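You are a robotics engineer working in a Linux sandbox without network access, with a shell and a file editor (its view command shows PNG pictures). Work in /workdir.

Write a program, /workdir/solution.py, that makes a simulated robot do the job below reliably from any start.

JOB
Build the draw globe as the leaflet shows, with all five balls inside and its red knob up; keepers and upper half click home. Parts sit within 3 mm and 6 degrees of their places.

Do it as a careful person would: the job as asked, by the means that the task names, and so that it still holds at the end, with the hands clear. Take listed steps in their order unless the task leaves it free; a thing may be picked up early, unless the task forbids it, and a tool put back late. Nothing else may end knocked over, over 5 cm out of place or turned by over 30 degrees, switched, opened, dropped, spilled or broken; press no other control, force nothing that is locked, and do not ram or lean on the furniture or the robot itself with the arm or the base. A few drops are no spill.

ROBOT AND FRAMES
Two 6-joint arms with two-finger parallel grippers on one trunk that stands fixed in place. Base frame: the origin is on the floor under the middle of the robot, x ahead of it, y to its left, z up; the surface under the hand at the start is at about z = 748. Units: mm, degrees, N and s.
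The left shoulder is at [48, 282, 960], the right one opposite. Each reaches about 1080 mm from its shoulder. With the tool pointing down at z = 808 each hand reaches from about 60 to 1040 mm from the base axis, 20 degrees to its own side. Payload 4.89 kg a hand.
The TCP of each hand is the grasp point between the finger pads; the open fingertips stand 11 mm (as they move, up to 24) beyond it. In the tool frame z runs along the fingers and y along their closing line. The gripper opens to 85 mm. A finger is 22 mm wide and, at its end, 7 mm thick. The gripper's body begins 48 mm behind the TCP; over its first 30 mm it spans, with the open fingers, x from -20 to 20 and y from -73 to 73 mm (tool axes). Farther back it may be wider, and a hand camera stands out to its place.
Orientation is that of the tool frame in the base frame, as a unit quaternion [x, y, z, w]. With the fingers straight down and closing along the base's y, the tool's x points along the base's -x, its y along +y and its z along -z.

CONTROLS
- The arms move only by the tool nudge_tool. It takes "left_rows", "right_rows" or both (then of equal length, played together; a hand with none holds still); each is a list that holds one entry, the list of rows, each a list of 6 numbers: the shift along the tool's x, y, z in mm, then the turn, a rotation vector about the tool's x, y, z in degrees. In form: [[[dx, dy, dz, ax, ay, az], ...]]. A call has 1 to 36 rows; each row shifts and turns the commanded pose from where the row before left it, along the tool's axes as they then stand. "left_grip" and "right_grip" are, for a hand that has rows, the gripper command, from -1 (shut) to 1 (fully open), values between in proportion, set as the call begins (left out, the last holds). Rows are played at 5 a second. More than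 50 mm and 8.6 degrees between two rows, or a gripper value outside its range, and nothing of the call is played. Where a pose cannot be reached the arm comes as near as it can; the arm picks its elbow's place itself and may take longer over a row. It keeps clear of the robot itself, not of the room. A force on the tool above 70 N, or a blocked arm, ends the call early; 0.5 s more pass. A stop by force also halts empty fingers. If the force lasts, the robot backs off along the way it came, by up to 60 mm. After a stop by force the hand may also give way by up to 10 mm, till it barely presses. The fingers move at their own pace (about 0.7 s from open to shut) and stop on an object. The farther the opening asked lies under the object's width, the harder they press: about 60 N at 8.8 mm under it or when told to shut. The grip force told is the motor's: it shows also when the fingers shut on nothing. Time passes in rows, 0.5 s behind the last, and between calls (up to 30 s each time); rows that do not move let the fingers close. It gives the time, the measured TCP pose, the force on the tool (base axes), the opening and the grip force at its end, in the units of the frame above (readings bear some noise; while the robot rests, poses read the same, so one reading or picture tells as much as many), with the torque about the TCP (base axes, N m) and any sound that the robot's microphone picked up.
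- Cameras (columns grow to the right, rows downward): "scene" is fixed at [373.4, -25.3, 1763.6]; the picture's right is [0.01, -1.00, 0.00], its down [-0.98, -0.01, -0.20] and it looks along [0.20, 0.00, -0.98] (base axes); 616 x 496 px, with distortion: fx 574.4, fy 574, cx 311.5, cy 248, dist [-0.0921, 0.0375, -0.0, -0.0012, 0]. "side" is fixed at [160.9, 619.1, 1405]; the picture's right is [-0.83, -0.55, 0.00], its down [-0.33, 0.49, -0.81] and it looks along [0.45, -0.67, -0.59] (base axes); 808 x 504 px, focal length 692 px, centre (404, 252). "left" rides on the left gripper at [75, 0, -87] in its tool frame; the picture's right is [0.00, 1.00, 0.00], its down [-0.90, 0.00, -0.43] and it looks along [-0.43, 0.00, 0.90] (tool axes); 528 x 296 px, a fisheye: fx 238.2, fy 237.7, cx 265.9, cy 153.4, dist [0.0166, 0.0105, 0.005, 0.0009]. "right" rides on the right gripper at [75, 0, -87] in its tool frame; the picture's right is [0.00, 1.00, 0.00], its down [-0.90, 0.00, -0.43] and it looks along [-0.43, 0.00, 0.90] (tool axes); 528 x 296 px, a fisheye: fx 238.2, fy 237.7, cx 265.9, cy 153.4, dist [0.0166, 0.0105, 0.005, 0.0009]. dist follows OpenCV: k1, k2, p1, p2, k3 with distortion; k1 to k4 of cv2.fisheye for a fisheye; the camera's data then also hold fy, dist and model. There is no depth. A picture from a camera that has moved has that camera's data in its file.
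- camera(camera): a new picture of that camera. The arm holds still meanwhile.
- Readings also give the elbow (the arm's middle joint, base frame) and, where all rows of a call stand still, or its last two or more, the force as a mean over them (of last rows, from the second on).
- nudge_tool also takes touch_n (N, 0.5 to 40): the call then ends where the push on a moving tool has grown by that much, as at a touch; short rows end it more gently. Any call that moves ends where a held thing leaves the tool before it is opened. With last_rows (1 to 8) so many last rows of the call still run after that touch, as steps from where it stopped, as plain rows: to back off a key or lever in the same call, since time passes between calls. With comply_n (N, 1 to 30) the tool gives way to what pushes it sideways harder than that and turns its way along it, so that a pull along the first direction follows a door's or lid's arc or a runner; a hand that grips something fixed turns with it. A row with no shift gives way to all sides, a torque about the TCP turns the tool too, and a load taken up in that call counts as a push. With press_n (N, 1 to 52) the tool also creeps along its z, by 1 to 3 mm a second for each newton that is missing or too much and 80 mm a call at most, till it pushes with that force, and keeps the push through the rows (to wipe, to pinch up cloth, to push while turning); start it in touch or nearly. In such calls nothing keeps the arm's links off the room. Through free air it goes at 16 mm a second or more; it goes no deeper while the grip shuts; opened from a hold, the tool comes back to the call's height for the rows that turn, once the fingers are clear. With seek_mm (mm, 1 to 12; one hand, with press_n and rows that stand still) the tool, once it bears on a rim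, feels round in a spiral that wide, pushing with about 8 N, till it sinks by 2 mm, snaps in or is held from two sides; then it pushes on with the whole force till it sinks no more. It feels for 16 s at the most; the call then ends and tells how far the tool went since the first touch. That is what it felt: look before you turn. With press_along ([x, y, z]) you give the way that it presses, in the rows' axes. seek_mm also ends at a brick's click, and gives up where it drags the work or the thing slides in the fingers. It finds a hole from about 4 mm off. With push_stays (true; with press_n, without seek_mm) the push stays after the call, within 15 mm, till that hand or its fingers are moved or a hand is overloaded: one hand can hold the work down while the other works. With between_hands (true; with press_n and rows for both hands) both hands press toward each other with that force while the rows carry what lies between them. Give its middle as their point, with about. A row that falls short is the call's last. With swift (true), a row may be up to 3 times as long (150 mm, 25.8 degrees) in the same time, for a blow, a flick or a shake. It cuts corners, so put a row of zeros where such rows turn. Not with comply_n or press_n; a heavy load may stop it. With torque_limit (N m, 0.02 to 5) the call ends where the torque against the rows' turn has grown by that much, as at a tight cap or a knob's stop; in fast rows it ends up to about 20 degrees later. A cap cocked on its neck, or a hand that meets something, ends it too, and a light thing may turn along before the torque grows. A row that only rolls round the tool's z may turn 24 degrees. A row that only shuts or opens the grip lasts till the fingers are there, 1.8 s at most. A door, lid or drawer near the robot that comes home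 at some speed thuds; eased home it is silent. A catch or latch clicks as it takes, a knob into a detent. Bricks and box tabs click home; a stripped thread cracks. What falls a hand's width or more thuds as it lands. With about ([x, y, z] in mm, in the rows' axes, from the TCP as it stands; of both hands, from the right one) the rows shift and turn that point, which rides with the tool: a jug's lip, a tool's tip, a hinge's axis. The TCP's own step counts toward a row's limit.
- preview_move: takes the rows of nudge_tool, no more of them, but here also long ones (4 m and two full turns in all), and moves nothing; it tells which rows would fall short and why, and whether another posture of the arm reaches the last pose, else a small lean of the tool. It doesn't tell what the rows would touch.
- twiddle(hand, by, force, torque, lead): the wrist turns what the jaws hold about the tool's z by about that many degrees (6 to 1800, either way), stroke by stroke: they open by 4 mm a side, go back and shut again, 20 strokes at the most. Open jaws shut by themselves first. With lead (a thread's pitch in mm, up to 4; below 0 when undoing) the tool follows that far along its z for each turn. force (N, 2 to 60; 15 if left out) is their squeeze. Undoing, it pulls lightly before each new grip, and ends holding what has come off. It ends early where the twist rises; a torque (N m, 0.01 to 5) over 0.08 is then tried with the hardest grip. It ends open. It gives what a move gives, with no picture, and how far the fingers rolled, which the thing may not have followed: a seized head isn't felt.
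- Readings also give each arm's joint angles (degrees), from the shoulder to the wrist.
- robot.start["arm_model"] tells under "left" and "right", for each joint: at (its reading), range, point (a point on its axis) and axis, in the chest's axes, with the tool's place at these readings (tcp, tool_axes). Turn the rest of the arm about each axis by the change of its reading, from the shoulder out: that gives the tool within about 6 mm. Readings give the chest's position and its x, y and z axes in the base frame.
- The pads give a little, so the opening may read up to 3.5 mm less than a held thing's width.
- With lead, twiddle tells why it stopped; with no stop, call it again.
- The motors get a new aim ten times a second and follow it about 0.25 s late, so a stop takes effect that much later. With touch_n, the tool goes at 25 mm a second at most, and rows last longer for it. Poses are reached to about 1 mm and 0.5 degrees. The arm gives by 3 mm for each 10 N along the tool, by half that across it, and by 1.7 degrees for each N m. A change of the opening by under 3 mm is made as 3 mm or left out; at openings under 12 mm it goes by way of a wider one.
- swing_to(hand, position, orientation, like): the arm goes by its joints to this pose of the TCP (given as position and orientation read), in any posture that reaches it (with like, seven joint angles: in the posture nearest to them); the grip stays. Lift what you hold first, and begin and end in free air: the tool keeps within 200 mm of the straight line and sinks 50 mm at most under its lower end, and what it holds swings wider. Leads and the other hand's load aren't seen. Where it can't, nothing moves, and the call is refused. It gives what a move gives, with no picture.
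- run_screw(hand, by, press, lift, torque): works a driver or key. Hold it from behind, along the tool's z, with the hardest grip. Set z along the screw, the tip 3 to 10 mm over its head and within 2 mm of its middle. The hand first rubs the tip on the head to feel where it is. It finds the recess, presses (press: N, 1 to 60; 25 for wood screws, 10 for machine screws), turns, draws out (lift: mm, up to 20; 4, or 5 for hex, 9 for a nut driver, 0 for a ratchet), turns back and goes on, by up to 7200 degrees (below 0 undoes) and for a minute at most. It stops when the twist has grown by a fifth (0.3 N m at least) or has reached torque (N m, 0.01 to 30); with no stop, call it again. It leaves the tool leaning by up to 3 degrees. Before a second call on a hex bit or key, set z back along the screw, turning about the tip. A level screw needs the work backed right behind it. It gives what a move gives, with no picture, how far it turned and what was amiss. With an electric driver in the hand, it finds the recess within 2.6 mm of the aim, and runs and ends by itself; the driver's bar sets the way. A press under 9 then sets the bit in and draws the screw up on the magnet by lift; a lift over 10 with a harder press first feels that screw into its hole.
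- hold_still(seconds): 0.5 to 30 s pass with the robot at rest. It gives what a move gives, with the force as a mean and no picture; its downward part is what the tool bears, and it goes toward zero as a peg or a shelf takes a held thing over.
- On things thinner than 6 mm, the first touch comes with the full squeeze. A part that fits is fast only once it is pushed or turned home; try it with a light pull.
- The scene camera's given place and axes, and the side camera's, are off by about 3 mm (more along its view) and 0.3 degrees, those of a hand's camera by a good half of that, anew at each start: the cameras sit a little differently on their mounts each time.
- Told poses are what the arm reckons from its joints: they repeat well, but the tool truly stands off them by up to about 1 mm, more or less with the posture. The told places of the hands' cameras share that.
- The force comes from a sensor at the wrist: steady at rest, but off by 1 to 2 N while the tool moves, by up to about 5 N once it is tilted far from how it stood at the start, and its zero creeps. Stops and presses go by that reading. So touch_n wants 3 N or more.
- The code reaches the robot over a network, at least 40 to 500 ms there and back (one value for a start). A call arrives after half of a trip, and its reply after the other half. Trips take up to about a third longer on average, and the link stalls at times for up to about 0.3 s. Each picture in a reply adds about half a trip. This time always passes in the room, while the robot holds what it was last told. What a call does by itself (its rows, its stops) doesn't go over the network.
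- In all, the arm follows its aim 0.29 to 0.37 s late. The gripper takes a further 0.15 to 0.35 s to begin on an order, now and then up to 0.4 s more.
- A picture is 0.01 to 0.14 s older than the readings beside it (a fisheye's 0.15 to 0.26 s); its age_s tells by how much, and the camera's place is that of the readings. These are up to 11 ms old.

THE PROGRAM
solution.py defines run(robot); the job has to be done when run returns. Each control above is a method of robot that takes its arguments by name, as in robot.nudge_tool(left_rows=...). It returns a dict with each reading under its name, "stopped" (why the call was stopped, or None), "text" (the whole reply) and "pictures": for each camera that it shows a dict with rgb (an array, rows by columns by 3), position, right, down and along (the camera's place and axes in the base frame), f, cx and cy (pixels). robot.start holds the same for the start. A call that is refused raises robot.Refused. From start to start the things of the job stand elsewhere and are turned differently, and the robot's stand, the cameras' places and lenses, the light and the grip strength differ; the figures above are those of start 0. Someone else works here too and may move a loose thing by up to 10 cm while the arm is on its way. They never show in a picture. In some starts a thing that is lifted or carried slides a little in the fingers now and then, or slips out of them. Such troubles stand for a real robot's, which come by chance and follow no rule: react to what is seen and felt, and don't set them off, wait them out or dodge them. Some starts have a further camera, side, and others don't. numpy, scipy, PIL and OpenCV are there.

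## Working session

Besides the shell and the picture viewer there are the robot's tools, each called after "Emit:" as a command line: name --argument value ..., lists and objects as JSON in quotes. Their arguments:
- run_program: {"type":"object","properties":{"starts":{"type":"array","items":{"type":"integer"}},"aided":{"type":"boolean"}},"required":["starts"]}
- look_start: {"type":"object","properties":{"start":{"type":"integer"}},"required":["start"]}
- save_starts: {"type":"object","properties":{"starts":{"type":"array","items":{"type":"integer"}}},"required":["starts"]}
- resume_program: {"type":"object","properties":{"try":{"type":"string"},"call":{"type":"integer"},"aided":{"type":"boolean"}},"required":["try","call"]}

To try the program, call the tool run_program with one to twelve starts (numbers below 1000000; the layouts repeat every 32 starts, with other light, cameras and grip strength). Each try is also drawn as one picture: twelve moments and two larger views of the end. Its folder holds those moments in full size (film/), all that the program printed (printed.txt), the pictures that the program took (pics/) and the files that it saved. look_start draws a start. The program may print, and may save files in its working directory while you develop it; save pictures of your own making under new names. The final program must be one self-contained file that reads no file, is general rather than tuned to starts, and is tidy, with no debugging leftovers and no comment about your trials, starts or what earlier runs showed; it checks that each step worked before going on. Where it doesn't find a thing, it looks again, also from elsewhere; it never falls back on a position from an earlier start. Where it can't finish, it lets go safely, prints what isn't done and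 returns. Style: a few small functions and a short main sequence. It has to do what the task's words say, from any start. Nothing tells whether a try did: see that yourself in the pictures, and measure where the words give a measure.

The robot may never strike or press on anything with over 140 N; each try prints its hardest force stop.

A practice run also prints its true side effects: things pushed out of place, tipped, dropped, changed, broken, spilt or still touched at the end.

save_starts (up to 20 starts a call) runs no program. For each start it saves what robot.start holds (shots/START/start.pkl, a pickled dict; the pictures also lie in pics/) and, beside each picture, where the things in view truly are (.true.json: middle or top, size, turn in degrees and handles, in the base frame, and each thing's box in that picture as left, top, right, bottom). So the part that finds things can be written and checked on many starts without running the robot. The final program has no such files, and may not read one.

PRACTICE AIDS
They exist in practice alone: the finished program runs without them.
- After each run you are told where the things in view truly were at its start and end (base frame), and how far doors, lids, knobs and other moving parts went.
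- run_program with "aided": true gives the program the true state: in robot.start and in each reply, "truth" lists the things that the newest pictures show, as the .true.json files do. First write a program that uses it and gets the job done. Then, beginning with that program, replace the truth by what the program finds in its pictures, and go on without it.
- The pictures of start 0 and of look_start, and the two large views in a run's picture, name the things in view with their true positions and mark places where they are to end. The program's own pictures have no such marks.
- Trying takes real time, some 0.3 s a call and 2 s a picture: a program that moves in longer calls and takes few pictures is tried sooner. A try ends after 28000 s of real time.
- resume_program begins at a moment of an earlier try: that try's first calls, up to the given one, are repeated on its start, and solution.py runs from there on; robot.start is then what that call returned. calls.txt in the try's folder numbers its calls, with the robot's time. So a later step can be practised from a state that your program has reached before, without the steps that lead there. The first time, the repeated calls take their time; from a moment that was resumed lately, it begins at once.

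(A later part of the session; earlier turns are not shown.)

```bash
cd /workdir; cat src/h_steps.py src/i_build.py
```

```text
# ------------------------------------------------------------------ handling a part

IN_HAND = 1.5, 0.2, 1.5, 0.4, 2.5, 0.4


def resting_places(cell, part, rest):
    """Poses in which the part could be laid down so turned, the most open ones first."""
    things = cell.things(part) + cell.finished_globe
    drop = carry(rest, part.shape.points)[:, 2].min()
    spots = carry(cell.bench.pose, np.array(list(itertools.product(range(-160, 101, 10), range(-330, 331, 10), (0, 8)))))
    spots = spots[np.abs(distance(cell.supports, spots)) < 0.5]
    openness = np.min([distance(things, spots + height * Z, True) / height for height in (30, 70, 120)], 0)
    openness -= length(spots - part.middle) / 3000
    while openness.max() > 0.3:
        spot = spots[np.argmax(openness)]
        openness[length(spots - spot) < 35] = 0
        for spin in spins(Z, 360 if part.kind is BALLS else 45):
            points = carry(pose(spot - drop * Z) @ spin @ rest, part.shape.points)
            feet = points[points[:, 2] < spot[2] + 0.5]
            if distance(things, feet - Z).max() < 0 < distance(things, points + Z, True).min():
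                yield pose(spot - drop * Z) @ spin @ rest


def choose_grasp(arms, parts, seats, entry, things):
    """The first good grasp on one of the parts, nearer arm first, or else the best there is."""
    grasps = []
    for arm, part in sorted(itertools.product(arms, parts), key=lambda pair: -pair[0].side * pair[1].middle[1]):
        grasps.append(best_grasp(arm, part, seats, entry, [thing for thing in things if thing is not part]))
        if grasps[-1].cost < GOOD:
            break
    return min(grasps, key=lambda grasp: grasp.cost)


def choose_lift(arms, part, things):
    """The best grasp for just lifting the part."""
    return choose_grasp(arms, [part], [pose(160 * Z) @ part.pose], Z, things)


def choose_stopover(cell, part, seats, entry):
    """A grasp that lays the part down flat where a good grasp can take it on to its seat."""
    things = cell.things(part)
    places = (place for place in itertools.islice(resting_places(cell, part, part.kind.rests[-1]), 120)
              if choose_grasp(cell.arms, [Part(part.kind, place)], seats, entry, things).cost < GOOD)
    best, least = Grasp(HOPELESS, None, part, None, None, None), choose_lift(cell.arms, part, things).cost
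    while best.cost > max(GOOD, least + 1) and (some := list(itertools.islice(places, 8))):
        best = min(best, choose_grasp(cell.arms, [part], some, Z, things), key=lambda grasp: grasp.cost)
    return best


def choose_seat(cell, arm, seats, entry):
    """The seat that is best to reach with the part as the hand holds it."""
    seats = arm.load.kind.all_ways(seats)
    cost, index = best_seat(arm, seats @ inv(arm.hold), arm.gap, entry, cell.things(arm.load))
    if cost >= HOPELESS:
        raise Trouble('there is no room to put it down as it is held')
    return seats[index]


def clear_of(arm, part, tool, gap):
    """The tool pose drawn back from the part till the fingers are well clear of it."""
    ways = [pose(rise * way_in(tool)) @ tool for rise in range(35, 150, 10)]
    return ways[np.argmax(np.r_[arm.risk(ways[:-1], [part], gap) < 0.03, True])]


def reach_for(cell, grasp):
    """Brings the open fingers over the part and takes a last picture of it."""
    _, arm, part, grip, width, _ = grasp
    if grasp.cost >= HOPELESS:
        raise Trouble('there is no room to grasp it')
    cell.make_way(arm)
    arm.set_gap(width + PLAY)
    cell.go(arm, clear_of(arm, part, part.pose @ grip, width + PLAY))
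    return arm.look()


def close_on(grasp, tool):
    _, arm, part, _, width, _ = grasp
    arm.move(clear_of(arm, part, tool, width + PLAY), settle=0)
    arm.move(tool, 8, touch_n=6)
    if length((arm.tool - tool)[:3, 3]) > 3:
        raise Trouble('the fingers met something')
    arm.set_gap(0)
    if not -4 < arm.gap - width < 2.5:
        raise Trouble('the fingers did not close on it as planned')


def pick_up(cell, grasp, views):
    _, arm, part, grip, _, _ = grasp
    views, others = views + [reach_for(cell, grasp)], cell.things(part)
    refine([part], views, others, part.kind.slack)
    part.settle(cell.supports)
    if not still_there(part, views[-1], others):
        raise Trouble('it was moved')
    close_on(grasp, part.pose @ grip)
    view = arm.look()
    error = inv(view.tool) @ part.pose @ grip
    part.pose = view.tool @ pose(error[:3, 3] * (1, 0, 1), turn_of(error) * Y) @ inv(grip)
    if part.kind is WHEELS:
        read_roll(part, views + [view])
    arm.load, arm.hold = part, inv(view.tool) @ part.pose
    arm.shift(30 * Z)


def check_hold(arm, view, things):
    """Sees how the part sits in the fingers, as it may have slid."""
    part = arm.load
    slides = [pose(depth * way) @ part.pose for depth in range(4, SLIDE + 6, 4)
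              for way in (-way_in(view.tool), view.tool[:3, 2])[:1 + (view.tool[2, 2] > -0.95)]]
    slides = [slide for slide in slides if contact(part.shape, inv(slide) @ view.tool, arm.gap) > 5]
    seen = best_fit(part.shape, [part.pose, *slides], [view], things, IN_HAND, view.tool @ pose(15 * Z))
    if edge_share([seen], [view], things) > edge_share([part], [view], things) + 0.15:
        part.pose, arm.hold = seen.pose, inv(view.tool) @ seen.pose
    if not still_there(part, view, things):
        raise Trouble('it slid in the fingers')


def hover(arm, seat, entry):
    """The tool pose from which the held part is moved onto the seat."""
    return pose((STANDOFF + SLIDE * entry[2]) * entry) @ seat @ inv(arm.hold)


def shortfall(arm, seat, entry):
    return (arm.load.pose - seat)[:3, 3] @ entry


def lower_onto(arm, seat, entry, beyond):
    """Moves the held part in till it touches."""
    arm.move(hover(arm, seat, entry), settle=0)
    arm.move(pose(-beyond * entry) @ seat @ inv(arm.hold), 4, touch_n=5)


def let_go(arm, part):
    arm.load, gap = None, arm.gap + PLAY
    arm.set_gap(gap)
    arm.move(clear_of(arm, part, arm.tool, gap), 10, touch_n=10)


def lay_down(cell, arm, seat):
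    cell.go(arm, hover(arm, seat, Z))
    lower_onto(arm, seat, Z, 4)
    let_go(arm, arm.load)


@contextlib.contextmanager
def fingertips_on(cell, arm, part, aside=0):
    """Sets the shut fingertips on top of the part, and lifts them off again afterwards."""
    top = carry(part.pose, part.shape.points[:, 2].max() * Z) + aside
    tools = hand_down(top + fingertip(0) * Z) @ spins(Z, 30)
    costs = arm.strain(tools) + 10 * arm.risk(tools, cell.things(part), 0)
    if costs.min() >= HOPELESS:
        raise Trouble('there is no room to touch it')
    arm.set_gap(0)
    cell.go(arm, pose(15 * Z) @ tools[np.argmin(costs)])
    arm.shift(-18 * Z, 2, touch_n=4)
    yield
    arm.shift(25 * Z)
    arm.set_gap(40)


def roll_free(cell, arm, part):
    """Rolls a hemmed-in ball a little way toward open ground."""
    things = cell.things(part)
    ring = np.array([(cell.bench.pose @ spin)[:3, 0] for spin in spins(Z, 15)])
    ways = np.vstack([way * ring for way in (3, 6, 9, 12)])
    ways = ways[distance(things, part.middle + ways + Z, True) > 7.5]
    reaches = np.arange(7, 35)[:, None]
    if len(ways):
        rays = part.middle + ways[:, None, None] + reaches[..., None] * ring
        closeness = 1 / (reaches + 3 * distance(things, rays, True).clip(0))
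        way = ways[np.argmin((closeness.max(1) ** 3).sum(1))]
        with fingertips_on(cell, arm, part, -way / 2):
            arm.press(5, -Z)
            arm.shift(2 * way, 2)
        part.pose = pose(way) @ part.pose


def fetch(cell, parts, seats, entry):
    """Picks up the handiest part and gives the grasp; or, where no good grasp leads to a seat, only
    brings the part to a better place."""
    _, arm, part, *_ = choose_grasp(cell.arms, parts, seats, entry, cell.things())
    views = inspect(cell, arm, part)
    shift, angle = cell.misfit(part)
    if length(shift) < 6 and angle < 10:
        part.fitted = True
        return None
    grasp = direct = choose_grasp(cell.arms, [part], seats, entry, cell.things())
    if direct.cost > FAIR and (stopover := choose_stopover(cell, part, seats, entry)).cost < direct.cost - 2:
        grasp = stopover
    if part.kind is BALLS and grasp.cost >= HOPELESS:
        return roll_free(cell, arm, part)
    pick_up(cell, grasp, views if grasp.arm is arm else inspect(cell, grasp.arm, part))
    return grasp if grasp is direct else lay_down(cell, grasp.arm, grasp.seat)


def recover(cell):
    """Sets down, turned as it is, what a hand still holds, and brings low hands up clear."""
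    for arm in cell.arms:
        if arm.load:
            arm.shift(SLIDE * Z, touch_n=15)
            places = resting_places(cell, arm.load, pose(turn=turn_of(arm.load.pose)))
            lay_down(cell, arm, choose_seat(cell, arm, itertools.islice(places, 40), Z))
        elif arm.tool[2, 3] < TABLE_HEIGHT + 130 or arm.squeezing:
            arm.set_gap(min(85, arm.gap + PLAY * arm.squeezing))
            arm.shift(50 * way_in(arm.tool), touch_n=15)


# ------------------------------------------------------------------ building

OVERSHOOT = 4  # the loose uprights give way by about this before the wheel slides along the axle
TOLERANCE = 1.7
SHORTFALLS = {UPRIGHTS: 11, LOWER_HALVES: 6, KEEPERS: 5, WHEELS: 5, BALLS: 12, UPPER_HALVES: 4}
FORCES = {UPRIGHTS: [10], KEEPERS: [15, 25], UPPER_HALVES: [25, 40, 52]}
CLICKING = KEEPERS, UPPER_HALVES


def seats_for(cell, kind):
    """The free places for a part of this kind as the globe stands, and the direction from which it
    comes onto them."""
    base = cell.base.pose
    uprights = [upright.pose for upright in cell.fitted(UPRIGHTS)]
    if kind is UPRIGHTS:
        seats = base @ PLACES[kind]
    elif kind is KEEPERS:
        seats = [upright @ pose(124 * Z) for upright in uprights]
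    elif kind is LOWER_HALVES:
        one, other = (carry(upright, 104 * Z) for upright in uprights)
        seats = [pose((one + other) / 2, Z * np.degrees(np.arctan2(*(other - one)[1::-1])))]
    else:
        lower = cell.fitted(LOWER_HALVES)[0].pose
        if kind is WHEELS:
            outward = np.sign(lower[:3, 0] @ base[:3, 0])
            return [lower @ pose(91 * outward * X)], outward * lower[:3, 0]
        return [pose(carry(lower, -6 * Z)) if kind is BALLS else lower], Z
    return [seat for seat in seats if all(kind.apart(seat, part.pose)[0] > 30 for part in cell.fitted(kind))], Z


def sighted(cell, view, seat):
    """The seat's pose as this view has it, which cancels the arm's small errors of reckoning."""
    ghosts = [Thing(part.shape, part.pose) for part in cell.globe]
    refine(ghosts, [view], cell.things(*cell.globe), (1, 1, 0.3, 0.1, 0.1, 0.3), pose(seat[:3, 3]))
    return ghosts[0].pose @ inv(cell.base.pose) @ seat


def pushed_away(cell, view, entry):
    """Whether the base has slid off before a part that missed its seat."""
    starts = [pose(-way * entry) @ cell.base.pose for way in range(0, 24, 3)]
    seen = best_fit(BASE, starts, [view], cell.things(cell.base), SLIDING)
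    return length(seen.middle - cell.base.middle) > 5


def slide_in(cell, arm, seat, entry):
    """Moves the held part onto its seat; tells whether it got there."""
    kind = arm.load.kind
    lower_onto(arm, seat, entry, OVERSHOOT if kind is WHEELS else 2.5)
    if shortfall(arm, seat, entry) > 3.5 and kind not in (WHEELS, BALLS):
        arm.press(10, -entry, seek_mm=3)
    if shortfall(arm, seat, entry) > SHORTFALLS[kind]:
        return False
    if kind is WHEELS:
        arm.shift(-min(0, shortfall(arm, seat, entry)) * entry, 2)
        return not pushed_away(cell, arm.look(), entry)
    return True


def insert(cell, arm):
    """Carries the held part to its seat, lines it up by sight and moves it in; gives that seat."""
    part = arm.load
    for attempt, sideways in enumerate((0, 0, 1, -1)):
        if attempt:
            check_globe(cell, arm)
        seats, entry = seats_for(cell, part.kind)
        seat = choose_seat(cell, arm, seats, entry)
        cell.go(arm, hover(arm, seat, entry))
        view = arm.look()
        check_hold(arm, view, cell.things(part))
        if attempt or edge_share(cell.globe, [view], cell.things()) > 0.3:
            aside = pose(sideways * unit(np.cross(entry, arm.tool[:3, 1])))
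            if slide_in(cell, arm, aside @ sighted(cell, view, seat), entry):
                return seat
            arm.shift(STANDOFF * entry, 8)
    raise Trouble('it does not go in')


def press_home(arm, forces):
    for force in forces:
        if not arm.clicked:
            arm.press(force, -Z)


def search(cell, kind):
    """Looks all round for parts of this kind. A ball that was dropped over the bowl and is nowhere
    outside it counts as put in."""
    take_stock(cell, survey(cell), 1140)
    for part in cell.lost:
        if kind is part.kind is BALLS and not cell.loose(kind) and length(cell.misfit(part)[0][:2]) < 75:
            print('A ball slipped over the bowl and is not outside it, so it is taken to be inside.')
            part.fitted = True
            cell.parts.append(part)
    cell.lost.clear()


def fit_one(cell, kind):
    """Fetches one part of this kind and fits it; tells whether that kind is complete."""
    if not cell.loose(kind):
        search(cell, kind)
    elif grasp := fetch(cell, cell.loose(kind), *seats_for(cell, kind)):
        arm, part = grasp.arm, grasp.part
        arm.clicked = False
        seat = insert(cell, arm)
        press_home(arm, FORCES.get(kind, []))
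        let_go(arm, part)
        part.fitted, part.doubt, part.pose = True, 1, seat
        if kind in CLICKING and not arm.clicked:
            with fingertips_on(cell, arm, part):
                press_home(arm, (30, 42, 52))
        part.clicked = kind in CLICKING and arm.clicked
        if kind is not BALLS:
            views = check_globe(cell, arm)
            if not part.clicked and likeness(part, views, cell.things()) < LIKELY:
                part.fitted = False
                raise Trouble('it is not seen in its place')
    return not cell.lacking(kind)


def make_room(cell):
    """Moves aside a small part that would be hard to grasp beside the globe; tells if there is none."""
    for part in cell.loose(KEEPERS) + cell.loose(WHEELS) + cell.loose(BALLS):
        if cell.base.distance(part.middle[None]) < 40:
            now, later = (choose_lift(cell.arms, part, cell.things() + more).cost for more in ([], cell.finished_globe))
            if later > max(GOOD, now + 3):
                places = list(itertools.islice(resting_places(cell, part, part.kind.rests[-1]), 16))
                if grasp := fetch(cell, [part], places, Z):
                    lay_down(cell, grasp.arm, grasp.seat)
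                return False
    return True


def lead(cell, part, shifts):
    """Takes hold of a fitted part, leads it slowly through small shifts, and looks at the result."""
    grasp = choose_lift(cell.arms, part, cell.things())
    close_on(grasp, sighted(cell, reach_for(cell, grasp), part.pose) @ grasp.grip)
    for shift in shifts:
        grasp.arm.shift(shift, 0.4)
    let_go(grasp.arm, part)
    check_globe(cell, grasp.arm)


def true_up(cell):
    """Centres the globe or the wheel along the axle; tells if all was in place. Lifting the axle a
    little lets a leaning upright stand up again."""
    axle = cell.base.pose[:3, 0]
    off = {part: cell.misfit(part)[0][0] for part in cell.globe[1:]}
    handles = cell.fitted(UPPER_HALVES) or cell.fitted(LOWER_HALVES)
    astray = [part for part in off if abs(off[part]) > TOLERANCE]
    if not handles or not astray:
        return True
    if any(part.kind is not WHEELS for part in astray):
        lead(cell, handles[0], [-off[handles[0]] * axle, 2.4 * Z, -2.4 * Z])
    else:
        past = OVERSHOOT * np.sign(off[astray[0]]) * axle
        lead(cell, astray[0], [-off[astray[0]] * axle - past, past])
    return False


def repeat(cell, name, times, step, *arguments):
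    """Runs a step till it tells that nothing is left for it to do; tells whether that came about."""
    for _ in range(times):
        try:
            recover(cell)
            if step(cell, *arguments):
                return True
        except Trouble as trouble:
            print(f'{name}: {trouble}')
    return False


def prepare(cell):
    views = find_bench(cell) + survey(cell)
    find_base(cell, views)
    take_stock(cell, views)
    return True


def build(cell):
    repeat(cell, 'making room', 5, make_room)
    for kind in PLACES:
        if cell.lacking(kind) and not repeat(cell, kind.name, cell.lacking(kind) + 8, fit_one, kind):
            return
        repeat(cell, 'truing up', 3, true_up)


def stand_clear(cell):
    with contextlib.suppress(Trouble):
        recover(cell)
    for arm in cell.arms:
        with contextlib.suppress(Trouble):
            if arm.load:
                arm.shift((TABLE_HEIGHT - arm.tool[2, 3]) * Z, 5, touch_n=5)
                let_go(arm, arm.load)
            cell.park(arm)


def faults(cell):
    """What is not done."""
    found = [f'{kind.name} not fitted ({cell.lacking(kind)})' for kind in PLACES if cell.lacking(kind)]
    for part in cell.globe[1:]:
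        shift, angle = cell.misfit(part)
        if length(shift) > 3 or angle > 6:
            found.append(f'{part.kind.name} {length(shift):.0f} mm and {angle:.0f} degrees off its place')
        if part.kind in CLICKING and not part.clicked:
            found.append(f'{part.kind.name} was not heard to click')
    return found


def run(robot):
    cell = Cell(robot)
    if repeat(cell, 'looking round', 2, prepare):
        build(cell)
    stand_clear(cell)
    print('Not done: ' + '; '.join(faults(cell)) if faults(cell) else 'The draw globe is built.')
```

```bash
cd /workdir; cat src/a_geometry.py src/b_models.py
```

```text
"""Builds the draw globe: finds each part with the hand cameras, plans a grasp and fits it."""
import collections
import contextlib
import functools
import itertools

import cv2
import numpy as np
from scipy.spatial.transform import Rotation

X, Y, Z = np.eye(3)
inv = np.linalg.inv


# ------------------------------------------------------------------ poses and solids

def pose(at=(0, 0, 0), turn=(0, 0, 0)):
    """A 4x4 pose from a place (mm) and a rotation vector (degrees)."""
    matrix = np.eye(4)
    matrix[:3, :3] = Rotation.from_rotvec(turn, degrees=True).as_matrix()
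    matrix[:3, 3] = at
    return matrix


def turned(axis, degrees):
    return pose(turn=axis * degrees)


def turn_of(matrix):
    return Rotation.from_matrix(matrix[:3, :3]).as_rotvec(degrees=True)


def nudge(pivot, values):
    """The motion that shifts by three values and turns by three more, in the pivot's axes."""
    return pivot @ pose(values[:3], values[3:]) @ inv(pivot)


def carry(frame, points):
    return points @ frame[:3, :3].T + frame[:3, 3]


def length(vectors):
    return np.sqrt(np.einsum('...i,...i->...', vectors, vectors))


def unit(vectors):
    return vectors / np.maximum(length(vectors), 1e-9)[..., None]


def box(x, y, z, frame=np.eye(4)):
    """A block; each extent is a (low, high) pair or a width about the middle."""
    spans = np.array([s if np.ndim(s) else (-s / 2, s / 2) for s in (x, y, z)], float)
    return 'box', frame @ pose(spans.mean(1)), np.diff(spans)[:, 0] / 2


def rod(radius, span, frame=np.eye(4)):
    """A cylinder along the frame's z."""
    return ('rod',) + box(2 * radius, 2 * radius, span, frame)[1:]


def ball(radius, at=(0, 0, 0)):
    return 'ball', pose(at), np.full(3, float(radius))


def solid_distance(solid, points):
    kind, frame, half = solid
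    local = (points - frame[:3, 3]) @ frame[:3, :3]
    if kind == 'ball':
        return length(local) - half[0]
    if kind == 'rod':
        local[..., 0] = local[..., 1] = length(local[..., :2])
    over = np.abs(local) - half
    inside = np.minimum(np.maximum(np.maximum(over[..., 0], over[..., 1]), over[..., 2]), 0)
    return length(np.maximum(over[..., kind == 'rod':], 0)) + inside


def solid_edges(solid, step):
    """Points on a solid's edges: rows of place, tangent and the two faces' normals."""
    kind, frame, half = solid
    rows = []
    if kind == 'box':
        for (t, a, b), i, j in itertools.product([(X, Y, Z), (Y, Z, X), (Z, X, Y)], (-1, 1), (-1, 1)):
            count = max(2, round(2 * half @ t / step))
            rows += [[(t * ((2 * k + 1) / count - 1) + i * a + j * b) * half, t, i * a, j * b]
                     for k in range(count)]
    if kind == 'rod':
        for angle, i in itertools.product(np.arange(0, 2 * np.pi, step / half[0]), (-1, 1)):
            out = X * np.cos(angle) + Y * np.sin(angle)
            rows.append([(out + i * Z) * half, np.cross(Z, out), out, i * Z])
    rows = np.reshape(rows, (-1, 4, 3)) @ frame[:3, :3].T
    rows[:, 0] += frame[:3, 3]
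    return rows


def solid_skin(solid, step):
    """Points on a solid's curved faces: rows of place and normal."""
    kind, frame, half = solid
    rows = np.zeros((0, 2, 3))
    if kind == 'rod':
        count = max(2, round(2 * half[2] / step))
        angle, height = np.meshgrid(np.arange(36) * np.pi / 18, (2 * np.arange(count) + 1) / count - 1)
        out = np.stack([np.cos(angle), np.sin(angle), 0 * angle], -1).reshape(-1, 3)
        rows = np.stack([(out + height.reshape(-1, 1) * Z) * half, out], 1)
    if kind == 'ball':
        height = np.linspace(-1, 1, 400)
        angle, across = np.arange(400) * 2.39996, np.sqrt(1 - height ** 2)
        out = np.stack([across * np.cos(angle), across * np.sin(angle), height], 1)
        rows = np.stack([out * half, out], 1)
    rows = rows @ frame[:3, :3].T
    rows[:, 0] += frame[:3, 3]
    return rows


class Shape:
    """Solids less holes. `marks` only add edges; `bulk` only takes up room (glass, margins)."""

    def __init__(self, solids, holes=(), marks=(), bulk=(), step=3.0):
        self.solids, self.holes, self.bulk = list(solids), list(holes), list(bulk)
        self.marks, self.step = list(marks), step
        corners = np.array(list(itertools.product((-1, 1), repeat=3)))
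        corners = np.vstack([carry(frame, corners * half) for _, frame, half in self.solids + self.bulk])
        self.bounds = box(*zip(corners.min(0), corners.max(0)))

    def distance(self, points, with_bulk=False):
        solids = self.solids + self.bulk * with_bulk
        result = np.min([solid_distance(s, points) for s in solids], 0, initial=1e4)
        for hole in self.holes:
            result = np.maximum(result, -solid_distance(hole, points))
        return result

    def surface(self, step):
        """Points all over the outside, about `step` apart."""
        points = []
        for kind, frame, half in self.solids + self.bulk:
            grid = itertools.product(*[np.linspace(-1, 1, max(2, round(2 * h / step) + 1)) for h in half])
            cube = np.array([p for p in grid if np.abs(p).max() == 1])
            rounded = slice({'box': 0, 'rod': 2, 'ball': 3}[kind])
            cube[:, rounded] = unit(cube[:, rounded]) * np.abs(cube[:, rounded]).max(1, keepdims=True, initial=0)
            points.append(carry(frame, cube * half))
        points = np.vstack(points)
        return points[np.abs(self.distance(points, True)) < 0.05]

    def points(self):
        return self.surface(1.5 + length(self.bounds[2]) / 12)

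    def filled(self):
        return Shape(self.solids + self.bulk)

    def hulls(self):
        return [Shape([solid]).surface(max(10, solid[2].max() / 8)) for solid in self.solids]

    def creases(self):
        rows = np.vstack([solid_edges(s, self.step) for s in self.solids + self.holes])
        filled = sum(self.distance(rows[:, 0] + 0.1 * (i * rows[:, 2] + j * rows[:, 3])) < 0
                     for i in (-1, 1) for j in (-1, 1))
        marked = [solid_edges(s, self.step) for s in self.marks]
        return np.vstack([rows[filled % 2 == 1]] + marked)[:, :2]

    def skin(self):
        rows = np.vstack([solid_skin(s, self.step) for s in self.solids])
        return rows[np.abs(self.distance(rows[:, 0])) < 0.05]


class Thing:
    """A shape at a pose; `doubt` is by how many mm it may really stand out beyond that."""

    def __init__(self, shape, where, doubt=1.0):
        self.shape, self.pose, self.doubt = shape, where, doubt

    @property
    def middle(self):
        return carry(self.pose, self.shape.bounds[1][:3, 3])

    def distance(self, points, with_bulk=False, reach=40):
        """Distance from the thing; beyond `reach` that from its bounding box will do."""
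        local = carry(inv(self.pose), points)
        result = solid_distance(self.shape.bounds, local)
        near = result < reach
        if near.any():
            result[near] = self.shape.distance(local[near], with_bulk)
        return result


def distance(things, points, with_bulk=False):
    result = np.full(points.shape[:-1], 1e4)
    for thing in things:
        result = np.minimum(result, thing.distance(points, with_bulk))
    return result


# ------------------------------------------------------------------ the hand

CAMERA_MOUNT = pose((75, 0, -87), -25.5 * Y) @ turned(Z, 90)
ALONG_X = turned(Y, 90)
DOWN = turned(Y, 180)


def fingertip(gap):
    """How far the fingertips stand beyond the TCP at this opening."""
    return np.sqrt(57.5 ** 2 - (gap / 2 - 5.5) ** 2) - 33


def finger_solids(gap):
    """The two pads with their backs, and the links behind them."""
    tip, pad = fingertip(gap), gap / 2
    solids = [box(width, (pad + inner, pad + outer), (tip - back, tip - front), side)
              for width, inner, outer, back, front in
              [(22, 0, 7.5, 37.5, 0), (15, 7, 13.5, 37.5, 10), (28, 2, 24, 48, 36), (40, 0, 31, 85, 44)]
              for side in (np.eye(4), turned(Z, 180))]
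    return solids[:4], solids[4:]


PAD_FACES = np.array(list(itertools.product(np.linspace(-10, 10, 11), (-0.5, 0.5), np.arange(-31, 0, 1.5))))
PALM = [rod(38, (-150, -63)), box(40, 60, (-70, -48))]
CAMERA_BODY = [box(44, 36, (-40, 3), CAMERA_MOUNT), box((30, 80), 24, (-125, -100))]
PAD_EDGES = np.array([((x, y * side, z), along) for side in (-1, 1) for x, y, z, along in
                      [(x, y, z, Z) for x, y in ((-11, 42.55), (11, 44.1)) for z in range(-22, 5, 2)]
                      + [(x, 42.55, z, X) for x in range(-6, 7, 2) for z in (10.7, -26.8)]])


def contact(shape, tool, gap):
    """How much of the pads lies on the shape, with the tool at this pose in the shape's frame."""
    faces = carry(tool, PAD_FACES * (1, gap, 1) + fingertip(gap) * Z)
    return (shape.distance(faces) < 0.8) @ (1 - (PAD_FACES[:, 0] / 13) ** 2)


@functools.cache
def gripper_shape(gap):
    pads, links = finger_solids(gap)
    return Shape(pads + links + PALM)


@functools.cache
def gripper_points(gap, coarseness=1):
    """Points on the hand, each with the extra room that it wants: rows of x, y, z, room."""
    pads, links = finger_solids(gap)
    rows = []
    for solids, step, room in (pads, 3.5, 0), (links, 8, 2), (PALM + CAMERA_BODY, 14, 8):
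        points = Shape(solids).surface(step * coarseness)
        rows.append(np.c_[points, np.full(len(points), room)])
    return np.vstack(rows)


# ------------------------------------------------------------------ the bench and the kit

def socket(x, y, size, foot, top):
    """The four walls of a holder."""
    (long, wide), at, wall = size, pose((x, y, 0)), 4.3
    return [wall_box for side in (at, at @ turned(Z, 180)) for wall_box in
            (box((long / 2 - wall, long / 2), wide, (foot, top), side),
             box(long - 2 * wall, (wide / 2 - wall, wide / 2), (foot, top), side))]


TABLE_HEIGHT = 740
BENCH = Shape(
    [box((-165, 135), (125, 290), (0, 8)), box((-165, 135), (-295, -125), (0, 8)),
     box((-160, -100), 60, (0, 4)), *socket(-130, 0, (55, 27), 4, 16),
     *socket(-45, 190, (33, 25), 8, 26), *socket(-45, 255, (33, 25), 8, 26),
     *socket(-120, 190, (20, 24.5), 8, 16), *socket(-120, 255, (20, 24.5), 8, 16)],
    bulk=[rod(22, (8, 15), pose((65, 208, 0)))]
    + [rod(8, (8, 16), pose((x, y, 0))) for x, y in
       [(-125, -155), (-125, -210), (-125, -265), (-70, -183), (-70, -237)]],
    step=6)
TABLE = Shape([box((-207, 600), 2400, (-60, 0))])
LEANING = pose(154 * X, 28.5 * Y)
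LEAFLET = Shape([box((0, 3), 420, (0, 306), LEANING)], bulk=[box((0, 200), 420, (0, 306), LEANING)], step=8)
SHIRTS = Shape([box((-142, 66), (366, 600), (0, 62))])
OTHER_KIT = Shape([box((-165, 135), (-1000, -360), (0, 8)), rod(27, (8, 35), pose((-60, -410, 0))),
                   box((-145, -115), (-500, -395), (8, 26)), rod(25, (8, 60), pose((65, -445, 0))),
                   rod(55, (45, 114), pose((65, -445, 0))), box((48, 82), (-540, -350), (105, 115)),
                   box((0, 200), (-1000, -400), (0, 306), LEANING)])

BASE = Shape([box(190, 110, (0, 24))],
             [box((x - 7.6, x + 7.6), 23.4, (6, 24)) for x in (-73, 73)], step=4)
UPRIGHT = Shape([box(14, 34, (18, 117.8)), box(14, 22, (0, 18))], [box(14, 10, (100, 117.8))])
KEEPER = Shape([box(16, 34, 12), box(13.4, 9, (-14.5, -6))], step=2)
WHEEL = Shape([rod(21.6, 16, ALONG_X)], marks=[box(16, 15.6, 15.6)], step=2)
BALL = Shape([ball(7.5)])
LOWER_HALF = Shape(
    [rod(54, 13.6), rod(6.8, 129, ALONG_X), rod(4, 166, ALONG_X),
     box((82.5, 100), 8, 8), box((-100, -82.5), 8, 8)],
    [rod(47, 13.6), ball(47), box(110, 110, (6.8, 60))],
    marks=[rod(19, (-44.6, -44.5))], bulk=[ball(50), rod(18, (-56, -47))])
UPPER_HALF = Shape([rod(54, (7, 12)), rod(46, (0, 7)), rod(12, (55, 73))],
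                   [rod(43, (0, 12)), box(110, 110, (-60, 0))], bulk=[ball(50, (0, 0, 7))])


def spins(axis, step):
    return [turned(axis, angle) for angle in range(0, 360, step)]


class Kind:
    """A kind of thing. It may lie in any of its `rests`; `twins` are the turns that leave it the
    same. `pinches` are frames whose y is a line along which the fingers may close on it, each
    with the width there; the fingers come in at the `angles`, `depths` and `offsets` about it."""

    def __init__(self, name, shape, colour, rests, twins, slack, pinches=(), angles=(), depths=(), offsets=(0,)):
        self.name, self.shape, self.colour, self.slack = name, shape, colour, slack
        self.rests, self.twins = np.array(rests), np.array(twins)
        self.choices = pinches, angles, depths, offsets
        self.size = length(shape.bounds[2])

    def apart(self, one, other):
        """By how many mm and how many degrees two poses of it differ."""
        shift = length(carry(one, self.shape.bounds[1][:3, 3]) - carry(other, self.shape.bounds[1][:3, 3]))
        trace = np.trace((inv(one) @ other @ self.twins)[:, :3, :3], axis1=1, axis2=2).max()
        return np.array([shift, np.degrees(np.arccos(np.clip((trace - 1) / 2, -1, 1)))])

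    def all_ways(self, poses):
        """The poses, each turned in the ways that leave the part the same."""
        return np.array([where @ twin for where in poses for twin in self.twins[::len(self.twins) // 13 + 1]])

    def probes(self):
        """Points inside it, just outside it, on its edges and on its surface."""
        random = np.random.default_rng(0)
        _, frame, half = self.shape.bounds
        margin = 4 + self.size / 20
        points = carry(frame, random.uniform(-1, 1, (30000, 3)) * (half + margin + 2))
        depth = self.shape.distance(points)
        return (points[depth < -1.5][:60], points[np.abs(depth - margin) < 2][:60],
                random.permutation(self.shape.creases[:, 0])[:120],
                random.permutation(self.shape.points)[:100])

    def grips(self):
        """The TCP's poses on the part, the widths there, and the shares of the best contact."""
        found = []
        for (frame, width), angle, depth, offset, flip in itertools.product(*self.choices, HALF_TURNS):
            grip = frame @ DOWN @ turned(Y, angle) @ pose((offset, 0, depth - fingertip(width))) @ flip
            if self.shape.distance(carry(grip, gripper_points(width + 8)[::3, :3]), True).min() > 1:
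                found.append((grip, width, contact(self.shape, grip, width)))
        grips, widths, contacts = map(np.array, zip(*found))
        return grips, widths, contacts / contacts.max()


class Part(Thing):
    def __init__(self, kind, where):
        super().__init__(kind.shape, where, doubt=2)
        self.kind, self.fitted, self.clicked = kind, False, False

    def settle(self, supports):
        """Lays it level, and onto its support, if it nearly lies so."""
        up, middle = self.pose[2, :3], self.middle
        level = unit(np.where(np.abs(up) < 0.05, 0, up))
        self.pose = self.pose @ pose(turn=np.degrees(np.cross(level, up)))
        self.pose = pose(middle - self.middle) @ self.pose
        gap = distance(supports, carry(self.pose, self.shape.points), True).min()
        if abs(gap) < 2 + self.kind.size / 20:
            self.pose = pose(-gap * Z) @ self.pose


DARK, WOOD, WALNUT, RED, YELLOW, EDGE, ROOM = range(7)
LEVEL = [np.eye(4)]
ANY_FACE = [*spins(X, 180), turned(X, 90), turned(Y, 90)]
HALF_TURNS = spins(Z, 180)
FIXED = 1e-3
SLIDING = 4, 4, FIXED, FIXED, FIXED, 3
ROLLING = 3, 3, 1.5, FIXED, FIXED, FIXED
TUMBLING = 3, 3, 1.5, 5, 5, 5
ALL_ROUND = range(-165, 181, 15)
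BENCHES = Kind('bench', BENCH, WOOD, LEVEL, LEVEL, SLIDING)
BASES = Kind('base', BASE, WALNUT, LEVEL, HALF_TURNS, SLIDING)
UPRIGHTS = Kind('upright', UPRIGHT, WOOD, ANY_FACE, HALF_TURNS, TUMBLING,
                [(pose(z * Z, yaw * Z), width) for z in (65, 100) for yaw, width in ((0, 34), (90, 14))],
                ALL_ROUND, (0, 4, 8, 15))
KEEPERS = Kind('keeper', KEEPER, DARK, ANY_FACE, HALF_TURNS, TUMBLING,
               [(np.eye(4), 34), (turned(Z, 90), 16), (pose(-4.25 * Z, 90 * X), 20.5)],
               ALL_ROUND, (-2.5, -1.5, -0.5, 1, 3, 5), (-3, 0, 3))
WHEELS = Kind('hand wheel', WHEEL, DARK, [ALONG_X, *spins(X, 30)[:3]],
              [a @ b for a in spins(X, 90) for b in HALF_TURNS], TUMBLING,
              [(spin, 43) for spin in spins(X, 15)[:12]], ALL_ROUND, (-1, 2, 6, 10), (-4, 0, 4))
BALLS = Kind('ball', BALL, YELLOW, LEVEL, spins(Z, 30), ROLLING, [(spin, 15) for spin in spins(Z, 15)[:12]],
             (-45, -30, -15, 0, 15, 30, 45), (2, 3.5, 5), (-8.5, -5, 0, 5, 8.5))
LOWER_HALVES = Kind('lower half', LOWER_HALF, RED, LEVEL, HALF_TURNS, TUMBLING,
                    [(turned(Z, side + yaw) @ pose(51 * Y), 8) for side in (0, 180) for yaw in (-40, -20, 0, 20, 40)],
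                    (-15, 0, 15), (2, 4))
UPPER_HALVES = Kind('upper half', UPPER_HALF, RED, LEVEL, spins(Z, 5), TUMBLING,
                    [(spin @ pose(66 * Z), 24) for spin in spins(Z, 20)[:9]], (-15, 0, 15), (4, 7))

# The parts' places on the base, whose name plate faces -y, in the order of the leaflet's steps.
PLACES = {UPRIGHTS: [pose((x, 0, 6.2)) for x in (-73, 73)],
          LOWER_HALVES: [pose((0, 0, 110))],
          KEEPERS: [pose((x, 0, 130.2)) for x in (-73, 73)],
          WHEELS: [pose((91, 0, 110))],
          BALLS: [pose((0, 0, 92))] * 5,
          UPPER_HALVES: [pose((0, 0, 110))]}
```

```bash
cd /workdir; cat src/c_vision.py src/d_find.py
```

```text
# ------------------------------------------------------------------ pictures

EDGE_CONTRAST = 0.015
GAMMA = 2.2
SURE, LIKELY = 0.8, 0.55


def ramp(values, zero, one):
    return ((values - zero) / (one - zero)).clip(0, 1)


class View:
    """A hand camera's picture, with the hand's own fingers as they stood in it."""

    def __init__(self, picture, arm):
        self.arm, self.hand, self.told = arm, gripper_shape(round(arm.gap)), np.eye(4)
        self.told[:3] = np.stack([picture[key] for key in ('right', 'down', 'along', 'position')], 1)
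        self.focal = np.array([picture['f'], picture['fy']])
        self.centre = np.array([picture['cx'], picture['cy']])
        self.lens = np.array(picture['dist'])
        self.rgb = cv2.GaussianBlur(picture['rgb'].astype(np.float32), (0, 0), 0.6)
        light = cv2.GaussianBlur((picture['rgb'].astype(np.float32) / 255 + 0.1) ** GAMMA, (0, 0), 0.6)
        across, down = (cv2.Scharr(light, -1, dx, 1 - dx, scale=1 / 32) for dx in (1, 0))
        faint = (EDGE_CONTRAST * GAMMA * cv2.GaussianBlur(light, (0, 0), 2)) ** 2
        self.tensor = np.stack([across * across, across * down, down * down, faint], -1).mean(2)

    @property
    def tool(self):
        return pose(self.arm.offset) @ self.told @ inv(CAMERA_MOUNT)

    @property
    def camera(self):
        return self.tool @ self.arm.mount

    def colours(self):
        """Per pixel: how much it looks like each colour, like an edge and like wood in shade."""
        logs = np.log(self.rgb + 8)
        neutral = self.rgb[(np.abs(np.diff(logs)).max(-1) < 0.15) & (self.rgb.min(-1) > 110)]
        white = np.percentile(np.vstack([neutral, np.full((500, 3), 200)]), 70, axis=0)
        red, yellow = np.moveaxis(-np.diff(logs - np.log(white + 8)), -1, 0)
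        light = (self.rgb / white).max(-1)
        wood = ramp(red, 0.04, 0.1) * ramp(yellow, 0.1, 0.2) * ramp(yellow - red, -0.04, 0.03)
        patches = ramp(yellow - np.abs(red), 0.18, 0.32) * ramp(red, -0.05, 0) * ramp(light, 0.5, 0.7)
        edge = np.sqrt(self.tensor[..., 0] + self.tensor[..., 2])
        around = cv2.GaussianBlur(edge, (0, 0), 3)
        return np.stack([
            ramp(light, 0.7, 0.5) * ramp(np.abs(red), 0.13, 0.07) * ramp(np.abs(yellow), 0.2, 0.1),
            wood,
            ramp(light, 0.9, 0.7) * ramp(red, 0.03, 0.1) * ramp(yellow, 0.35, 0.22),
            ramp(red - yellow, 0.15, 0.45),
            cv2.erode(cv2.dilate(patches, np.ones((9, 9))), np.ones((7, 7))),
            cv2.GaussianBlur((edge - around) / (around + 1.5 * np.sqrt(self.tensor[..., 3])), (0, 0), 0.7),
            ramp(light / np.median([1, *light[wood > 0.9]]), 0.92, 0.78)], -1).astype(np.float32)

    def cues(self, backdrop):
        """The colours, less the lit wood of the backdrop, and last where they count at all."""
        cues, everywhere = self.colours.copy(), np.moveaxis(np.indices(self.rgb.shape[:2])[::-1], 0, -1)
        cues[..., WOOD] *= 1 - 0.75 * self.covered(backdrop) * (1 - cues[..., -1])
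        cues[..., -1] = 1
        return cues * (self.within(everywhere) & ~self.covered([Thing(self.hand, self.tool)]))[..., None]

    def covered(self, things):
        mask = np.zeros(self.rgb.shape[:2], np.uint8)
        for thing in things:
            for hull in thing.shape.hulls:
                local = carry(inv(self.camera) @ thing.pose, hull)
                spots = self.pixels(local[unit(local)[:, 2] > 0.2]).astype(np.int32)
                if len(spots):
                    cv2.fillConvexPoly(mask, cv2.convexHull(spots), 1)
        return cv2.dilate(mask, np.ones((7, 7))) > 0

    def pixels(self, local):
        """Where points given in the camera's frame appear."""
        aside = length(local[..., :2]) + 1e-9
        angle = np.arctan2(aside, local[..., 2])
        bent = angle * (1 + np.polyval([*self.lens[::-1], 0], angle ** 2))
        return local[..., :2] * (bent / aside)[..., None] * self.focal + self.centre

    def project(self, points):
        return self.pixels(carry(inv(self.camera), points))

    def within(self, pixels):
        size = np.array(self.rgb.shape[1::-1])
        return ((pixels > 2) & (pixels < size - 3)).all(-1) & (length(pixels - self.centre) < 262)

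    def sees(self, points, things=()):
        """Which points lie in the picture with none of the things, nor the hand, before them."""
        seen, rays = self.within(self.project(points)), self.camera[:3, 3] - points
        sight = points[::10, None] + np.linspace(0, 1, 20)[:, None] * rays[::10, None]
        things = [thing for thing in (Thing(self.hand, self.tool), *things)
                  if thing.distance(sight, reach=-np.inf).min(initial=np.inf) < 20]
        depth, rays = length(rays) - 25, unit(rays)
        gone = np.full(len(points), 0.7)
        for _ in range(40):
            active = np.flatnonzero(seen & (gone < depth))
            if not len(active):
                break
            room = distance(things, points[active] + gone[active, None] * rays[active])
            seen[active] = room > -0.02
            gone[active] += np.maximum(room, 0.3 * gone[active].clip(max=12))
        return seen

    def outline(self, thing, others=()):
        """The thing's edges that show here, as places and tangents in its own frame."""
        eye = carry(inv(thing.pose), self.camera[:3, 3])
        skin = thing.shape.skin
        rays = unit(eye - skin[:, 0])
        rim = np.abs((rays * skin[:, 1]).sum(1)) < 0.087
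        rims = np.stack([skin[rim, 0] + 0.05 * skin[rim, 1], np.cross(skin[rim, 1], rays[rim])], 1)
        edges = np.vstack([thing.shape.creases, rims])
        edges = edges[np.abs((unit(eye - edges[:, 0]) * edges[:, 1]).sum(1)) < 0.97]
        return edges[self.sees(carry(thing.pose, edges[:, 0]), {thing, *others})]

    def edge_normals(self, placing, edges):
        """Pixels of the edges under a thing-to-camera placing, and the normals to them there."""
        spots = self.pixels(carry(placing, edges[:, 0]))
        along = unit(self.pixels(carry(placing, edges[:, 0] + 0.1 * edges[:, 1])) - spots)
        return spots, along[:, ::-1] * (1, -1)

    def nearest_edges(self, spots, normals, spread):
        """How far along each normal the picture's edge lies (pixels), and how sure that is."""
        steps = np.arange(-np.ceil(5 * spread) - 1, np.ceil(5 * spread) + 2) / 2
        line = (spots[:, None] + steps[:, None] * normals[:, None]).astype(np.float32)
        tensor = cv2.remap(self.tensor, line, None, cv2.INTER_CUBIC)
        nx, ny = normals.T[..., None]
        facing = (tensor[..., 0] * nx * nx + 2 * tensor[..., 1] * nx * ny + tensor[..., 2] * ny * ny).clip(1e-9)
        total = np.maximum(tensor[..., 0] + tensor[..., 2], facing)
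        slope = np.sqrt(facing)
        before, here, after = slope[:, :-2], slope[:, 1:-1], slope[:, 2:]
        peak = (here > before) & (here >= after)
        offset = steps[1:-1] + peak * 0.25 * (before - after) / np.minimum(before - 2 * here + after, -1e-9)
        strength = (facing / (total + tensor[..., 3]))[:, 1:-1] ** 3
        weight = peak * strength * np.exp(-0.5 * (offset / spread) ** 2)
        vote = weight * np.sqrt(here)
        return (vote * offset).sum(1) / (vote.sum(1) + 1e-9), weight.max(1)


def match_edges(sightings, slack, spreads):
    """Least-squares fit of parameters, each held near zero by its slack, to the pictures' edges.

    A sighting is (view, edges, placing), where placing(parameters) leads into the camera's frame.
    """
    values, nudges = np.zeros(len(slack)), 0.01 * np.eye(len(slack))
    for spread in spreads:
        normal_matrix = np.diag(np.array(slack, float) ** -2)
        pull = -normal_matrix @ values
        for view, edges, placing in (sighting for sighting in sightings if len(sighting[1])):
            spots, normals = view.edge_normals(placing(values), edges)
            offsets, weights = view.nearest_edges(spots, normals, spread)
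            weights *= min(1, 40 / len(edges))
            moved = view.pixels(np.array([carry(placing(values + n), edges[:, 0]) for n in nudges]))
            rates = ((moved - spots) * normals).sum(-1) / 0.01
            normal_matrix += rates * weights @ rates.T
            pull += rates @ (weights * offsets)
        values += np.linalg.solve(normal_matrix, pull)
    return values


def refine(group, views, others, slack, pivot=None):
    """Moves the things together onto the pictures' edges, within about `slack`: three shifts and
    three turns in the pivot's axes."""
    pivot = pose(group[0].middle) if pivot is None else pivot
    for spreads in (3, 2, 1.5), (1, 1, 0.7, 0.7):
        sightings = [(view, view.outline(thing, [*group, *others]), lambda values, view=view, thing=thing:
                      inv(view.camera) @ nudge(pivot, values) @ thing.pose) for view in views for thing in group]
        motion = nudge(pivot, match_edges(sightings, slack, spreads))
        for thing in group:
            thing.pose = motion @ thing.pose


def calibrate(arm, views, things):
    """Fits how the camera sits on the hand and how far off the arm reckons, from its open pads
    and from things whose places are known."""
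    def mount(values):
        return arm.mount @ pose(values[:3], values[3:6])

    for spreads in (3, 2, 2), (1.5, 1, 1, 0.7, 0.7):
        sightings = [(view, PAD_EDGES, lambda values: inv(mount(values))) for view in views]
        sightings += [(view, view.outline(thing, things), lambda values, view=view, thing=thing:
                       inv(pose(values[6:]) @ view.tool @ mount(values)) @ thing.pose)
                      for view in views for thing in things]
        values = match_edges(sightings, np.repeat((1.5, 0.3, 2), 3), spreads)
        arm.mount, arm.offset = mount(values), arm.offset + values[6:]


def edge_share(group, views, others=(), unseen=0.0):
    """How much of the things' outlines the pictures bear out; `unseen` where they show none."""
    weights = [np.full(10, unseen)]
    for thing, view in itertools.product(group, views):
        edges = view.outline(thing, others)
        if len(edges):
            weights.append(view.nearest_edges(*view.edge_normals(inv(view.camera) @ thing.pose, edges), 0.8)[1])
    return np.concatenate(weights).mean()


def best_fit(shape, starts, views, others, slack, pivot=None):
    """Refines a shape from each of the starting poses; gives the fit that the edges bear out best."""
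    trials = [Thing(shape, start) for start in starts]
    for trial in trials:
        refine([trial], views, others, slack, pivot)
    return max(trials, key=lambda trial: edge_share([trial], views, others))


def colour_at(points, colour, views, things):
    """The colour's cue at the points, once for each view that shows them."""
    return [view.colours[round(row), round(column), colour] for view in views
            for column, row in view.project(points[view.sees(points, things)])]


def likeness(part, views, others):
    """About 1 where the views show the part at its pose, near 0 where not; NaN if it is hidden."""
    inside = carry(part.pose, part.kind.probes[0])
    colours = colour_at(inside, part.kind.colour, views, [other for other in others if other is not part])
    if len(colours) < len(inside) / 4:
        return np.nan
    if part.kind is BALLS:
        return np.mean(colours) + edge_share([part], views, others) / 2
    return min(1, 2 * np.mean(colours)) * edge_share([part], views, others) / 0.55


def still_there(part, view, others):
    """Whether one view, with its glare and its narrow sight, speaks for the part being at its pose."""
    return edge_share([part], [view], others, 0.5) > 0.25 or not likeness(part, [view], others) < LIKELY


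def read_roll(wheel, views):
    """Turns the wheel about its axis to match its square insert, trusting near, head-on views most."""
    grid = np.stack(np.meshgrid(*2 * [np.arange(-12, 12.1, 0.4)]), -1)
    total = 0
    for view in views:
        eye = carry(inv(wheel.pose), view.camera[:3, 3])
        face = carry(wheel.pose, np.insert(grid, 0, 8.4 * np.sign(eye[0]), -1))
        face = cv2.remap(view.rgb[..., 0], view.project(face).astype(np.float32), None, cv2.INTER_CUBIC)
        down, across = np.gradient(face)
        slopes = (across + 1j * down)[(length(grid) > 5.5) & (length(grid) < 12)] + 1e-9
        total += (eye[0] / (eye @ eye)) ** 4 * (slopes ** 4 / np.abs(slopes) ** 2).sum() / (np.abs(slopes) ** 2).sum()
    wheel.pose = wheel.pose @ turned(X, np.degrees(np.angle(total)) / 4)


# ------------------------------------------------------------------ finding things

class Evidence:
    """A block of space; each cell holds the mean of the cues that the views show there."""

    def __init__(self, views, region, step, supports, backdrop=()):
        _, frame, half = region
        counts = (2 * half / step).astype(int) + 1
        self.views, self.supports = views, supports
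        self.frame = frame @ pose(-half) @ np.diag([step, step, step, 1])
        self.places = carry(self.frame.astype(np.float32), np.moveaxis(np.indices(counts, np.float32), 0, -1))
        self.cues = np.zeros((*counts, ROOM + 1), np.float32)
        for view in views:
            cues, to_camera = view.cues(backdrop), inv(view.camera).astype(np.float32)
            for layer, places in zip(self.cues, self.places):
                local = carry(to_camera, places)
                shown = cv2.remap(cues, view.pixels(local).astype(np.float32), None, cv2.INTER_LINEAR)
                layer += shown * (300 / length(local).clip(250))[..., None] ** 3
        self.cues /= self.cues[..., -1:] + 0.3
        self.cues[[0, -1]] = self.cues[:, [0, -1]] = self.cues[:, :, [0, -1]] = -0.5
        self.explain({*supports, *backdrop})
        self.cues[..., ROOM] = [distance(supports, places, True) for places in self.places]

    def explain(self, things):
        """Takes the room of known things out of the evidence."""
        for thing, (layer, places) in itertools.product(things, zip(self.cues, self.places)):
            depth = Thing(thing.shape.filled, thing.pose).distance(places, reach=2)
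            layer[depth < 1, :ROOM] = layer[depth < 1, :ROOM].clip(max=-0.01)
            layer[depth < -1.5, :ROOM] = -0.5

    def sample(self, poses, points, cue):
        cells = (inv(self.frame) @ poses).astype(np.float32)
        at = cells[:, :3, :3] @ points.T.astype(np.float32) + cells[:, :3, 3:] + 0.5
        at = np.ravel_multi_index(at.astype(np.int32).transpose(1, 0, 2), self.cues.shape[:3], mode='clip')
        return self.cues.reshape(-1, self.cues.shape[3])[at, cue]

    def score(self, kind, poses):
        """High where a part has its colour inside, none outside, edges on its own, and a support."""
        inside, outside, edges, room = map(functools.partial(self.sample, poses), kind.probes,
                                           (kind.colour, kind.colour, EDGE, ROOM))
        return (inside.mean(1) - outside.clip(0).sum(1) / ((outside >= 0).sum(1) + 1)
                + 2 * edges.sum(1) / max(1, edges.shape[1]) - 0.04 * (np.abs(room.min(1)) - 1.5).clip(0))

    def guesses(self, kind, count):
        """The likeliest different poses, by hill climbing from many places of the right colour."""
        random, swarm = np.random.default_rng(0), 2000 + 8000 * len(kind.rests) * bool(len(kind.probes[2]))
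        odds = self.cues[..., kind.colour].clip(0) ** 2 * (0.03 + self.cues[..., EDGE].clip(0))
        odds = (odds * (self.cues[..., ROOM] < 2 * kind.size)).ravel() + 1e-9
        seeds = self.places.reshape(-1, 3)[random.choice(len(odds), swarm, p=odds / odds.sum(dtype=float))]
        leaning = (random.random(swarm) < 0.4) & (kind.slack is TUMBLING)
        free = leaning[:, None] | (Z > 0)
        turns = (Rotation.from_rotvec(random.normal(0, 0.4, (swarm, 3)) * free)
                 * Rotation.from_rotvec(random.uniform(0, 2 * np.pi, (swarm, 1)) * Z))
        poses = random.choice(kind.rests, swarm)
        poses[:, :3, :3] = turns.as_matrix() @ poses[:, :3, :3]
        poses[:, :3, 3] = seeds - np.einsum('nij,nj->ni', poses[:, :3, :3], random.choice(kind.probes[0], swarm))
        for _ in range(3):
            poses[:, 2, 3] -= self.sample(poses, kind.probes[3], ROOM).min(1)
        scores, middle = np.full(swarm, -np.inf), kind.shape.bounds[1][:3, 3]
        for stride in np.geomspace(3 + kind.size / 10, 0.5, 80):
            steps = random.normal(0, stride, (2, len(poses), 3)) * (random.random((2, len(poses), 3)) < 0.6)
            trials = poses.copy()
            trials[:, :3, :3] = Rotation.from_rotvec(steps[0] * free / kind.size).as_matrix() @ poses[:, :3, :3]
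            steps[1, ~free[:, 0], 2] *= 0.3
            trials[:, :3, 3] += steps[1] + (poses - trials)[:, :3, :3] @ middle
            tried = self.score(kind, trials) - 0.03 * free[:, 0]
            poses[tried > scores], scores = trials[tried > scores], np.maximum(tried, scores)
            keep = np.argsort(-scores)[:int(0.9 * len(scores)) + 60]
            poses, scores, free = poses[keep], scores[keep], free[keep]
        found, flip = [], nudge(pose(middle), [0, 0, 0, *180 * (Y if len(kind.rests) > 1 else Z)])
        for where in poses:
            near = [apart for other in found if (apart := kind.apart(where, other))[0] < kind.size]
            if len(found) < count and len(near) < 3 and all((apart > (5, 20)).any() for apart in near):
                found += [where, where @ flip] if not near and kind.apart(where, where @ flip)[1] > 20 else [where]
        return found

    def find(self, kind, known, count=9):
        """The best fit of a part of this kind, and its likeness."""
        fits, taken = [], [Thing(thing.shape.filled, thing.pose) for thing in known if thing.shape is not SHIRTS]
        for where in self.guesses(kind, count):
            part, merit = Part(kind, where), self.score(kind, where[None])[0]
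            views = nearest_views(self.views, part.middle)
            part.settle(self.supports)
            refine([part], views, known, kind.slack)
            part.settle(self.supports)
            free = np.mean(distance(taken, carry(part.pose, kind.probes[0])) < 0) < 0.15
            like = free * np.nan_to_num(likeness(part, views, known))
            fits.append((like + free + min(merit, self.score(kind, part.pose[None])[0] + 0.15), part, like))
        return max(fits, key=lambda fit: fit[0])[1:]


def nearest_views(views, point):
    views = [view for view in views if view.sees(point[None])[0]]
    return sorted(views, key=lambda view: length(view.camera[:3, 3] - point))[:5]
```

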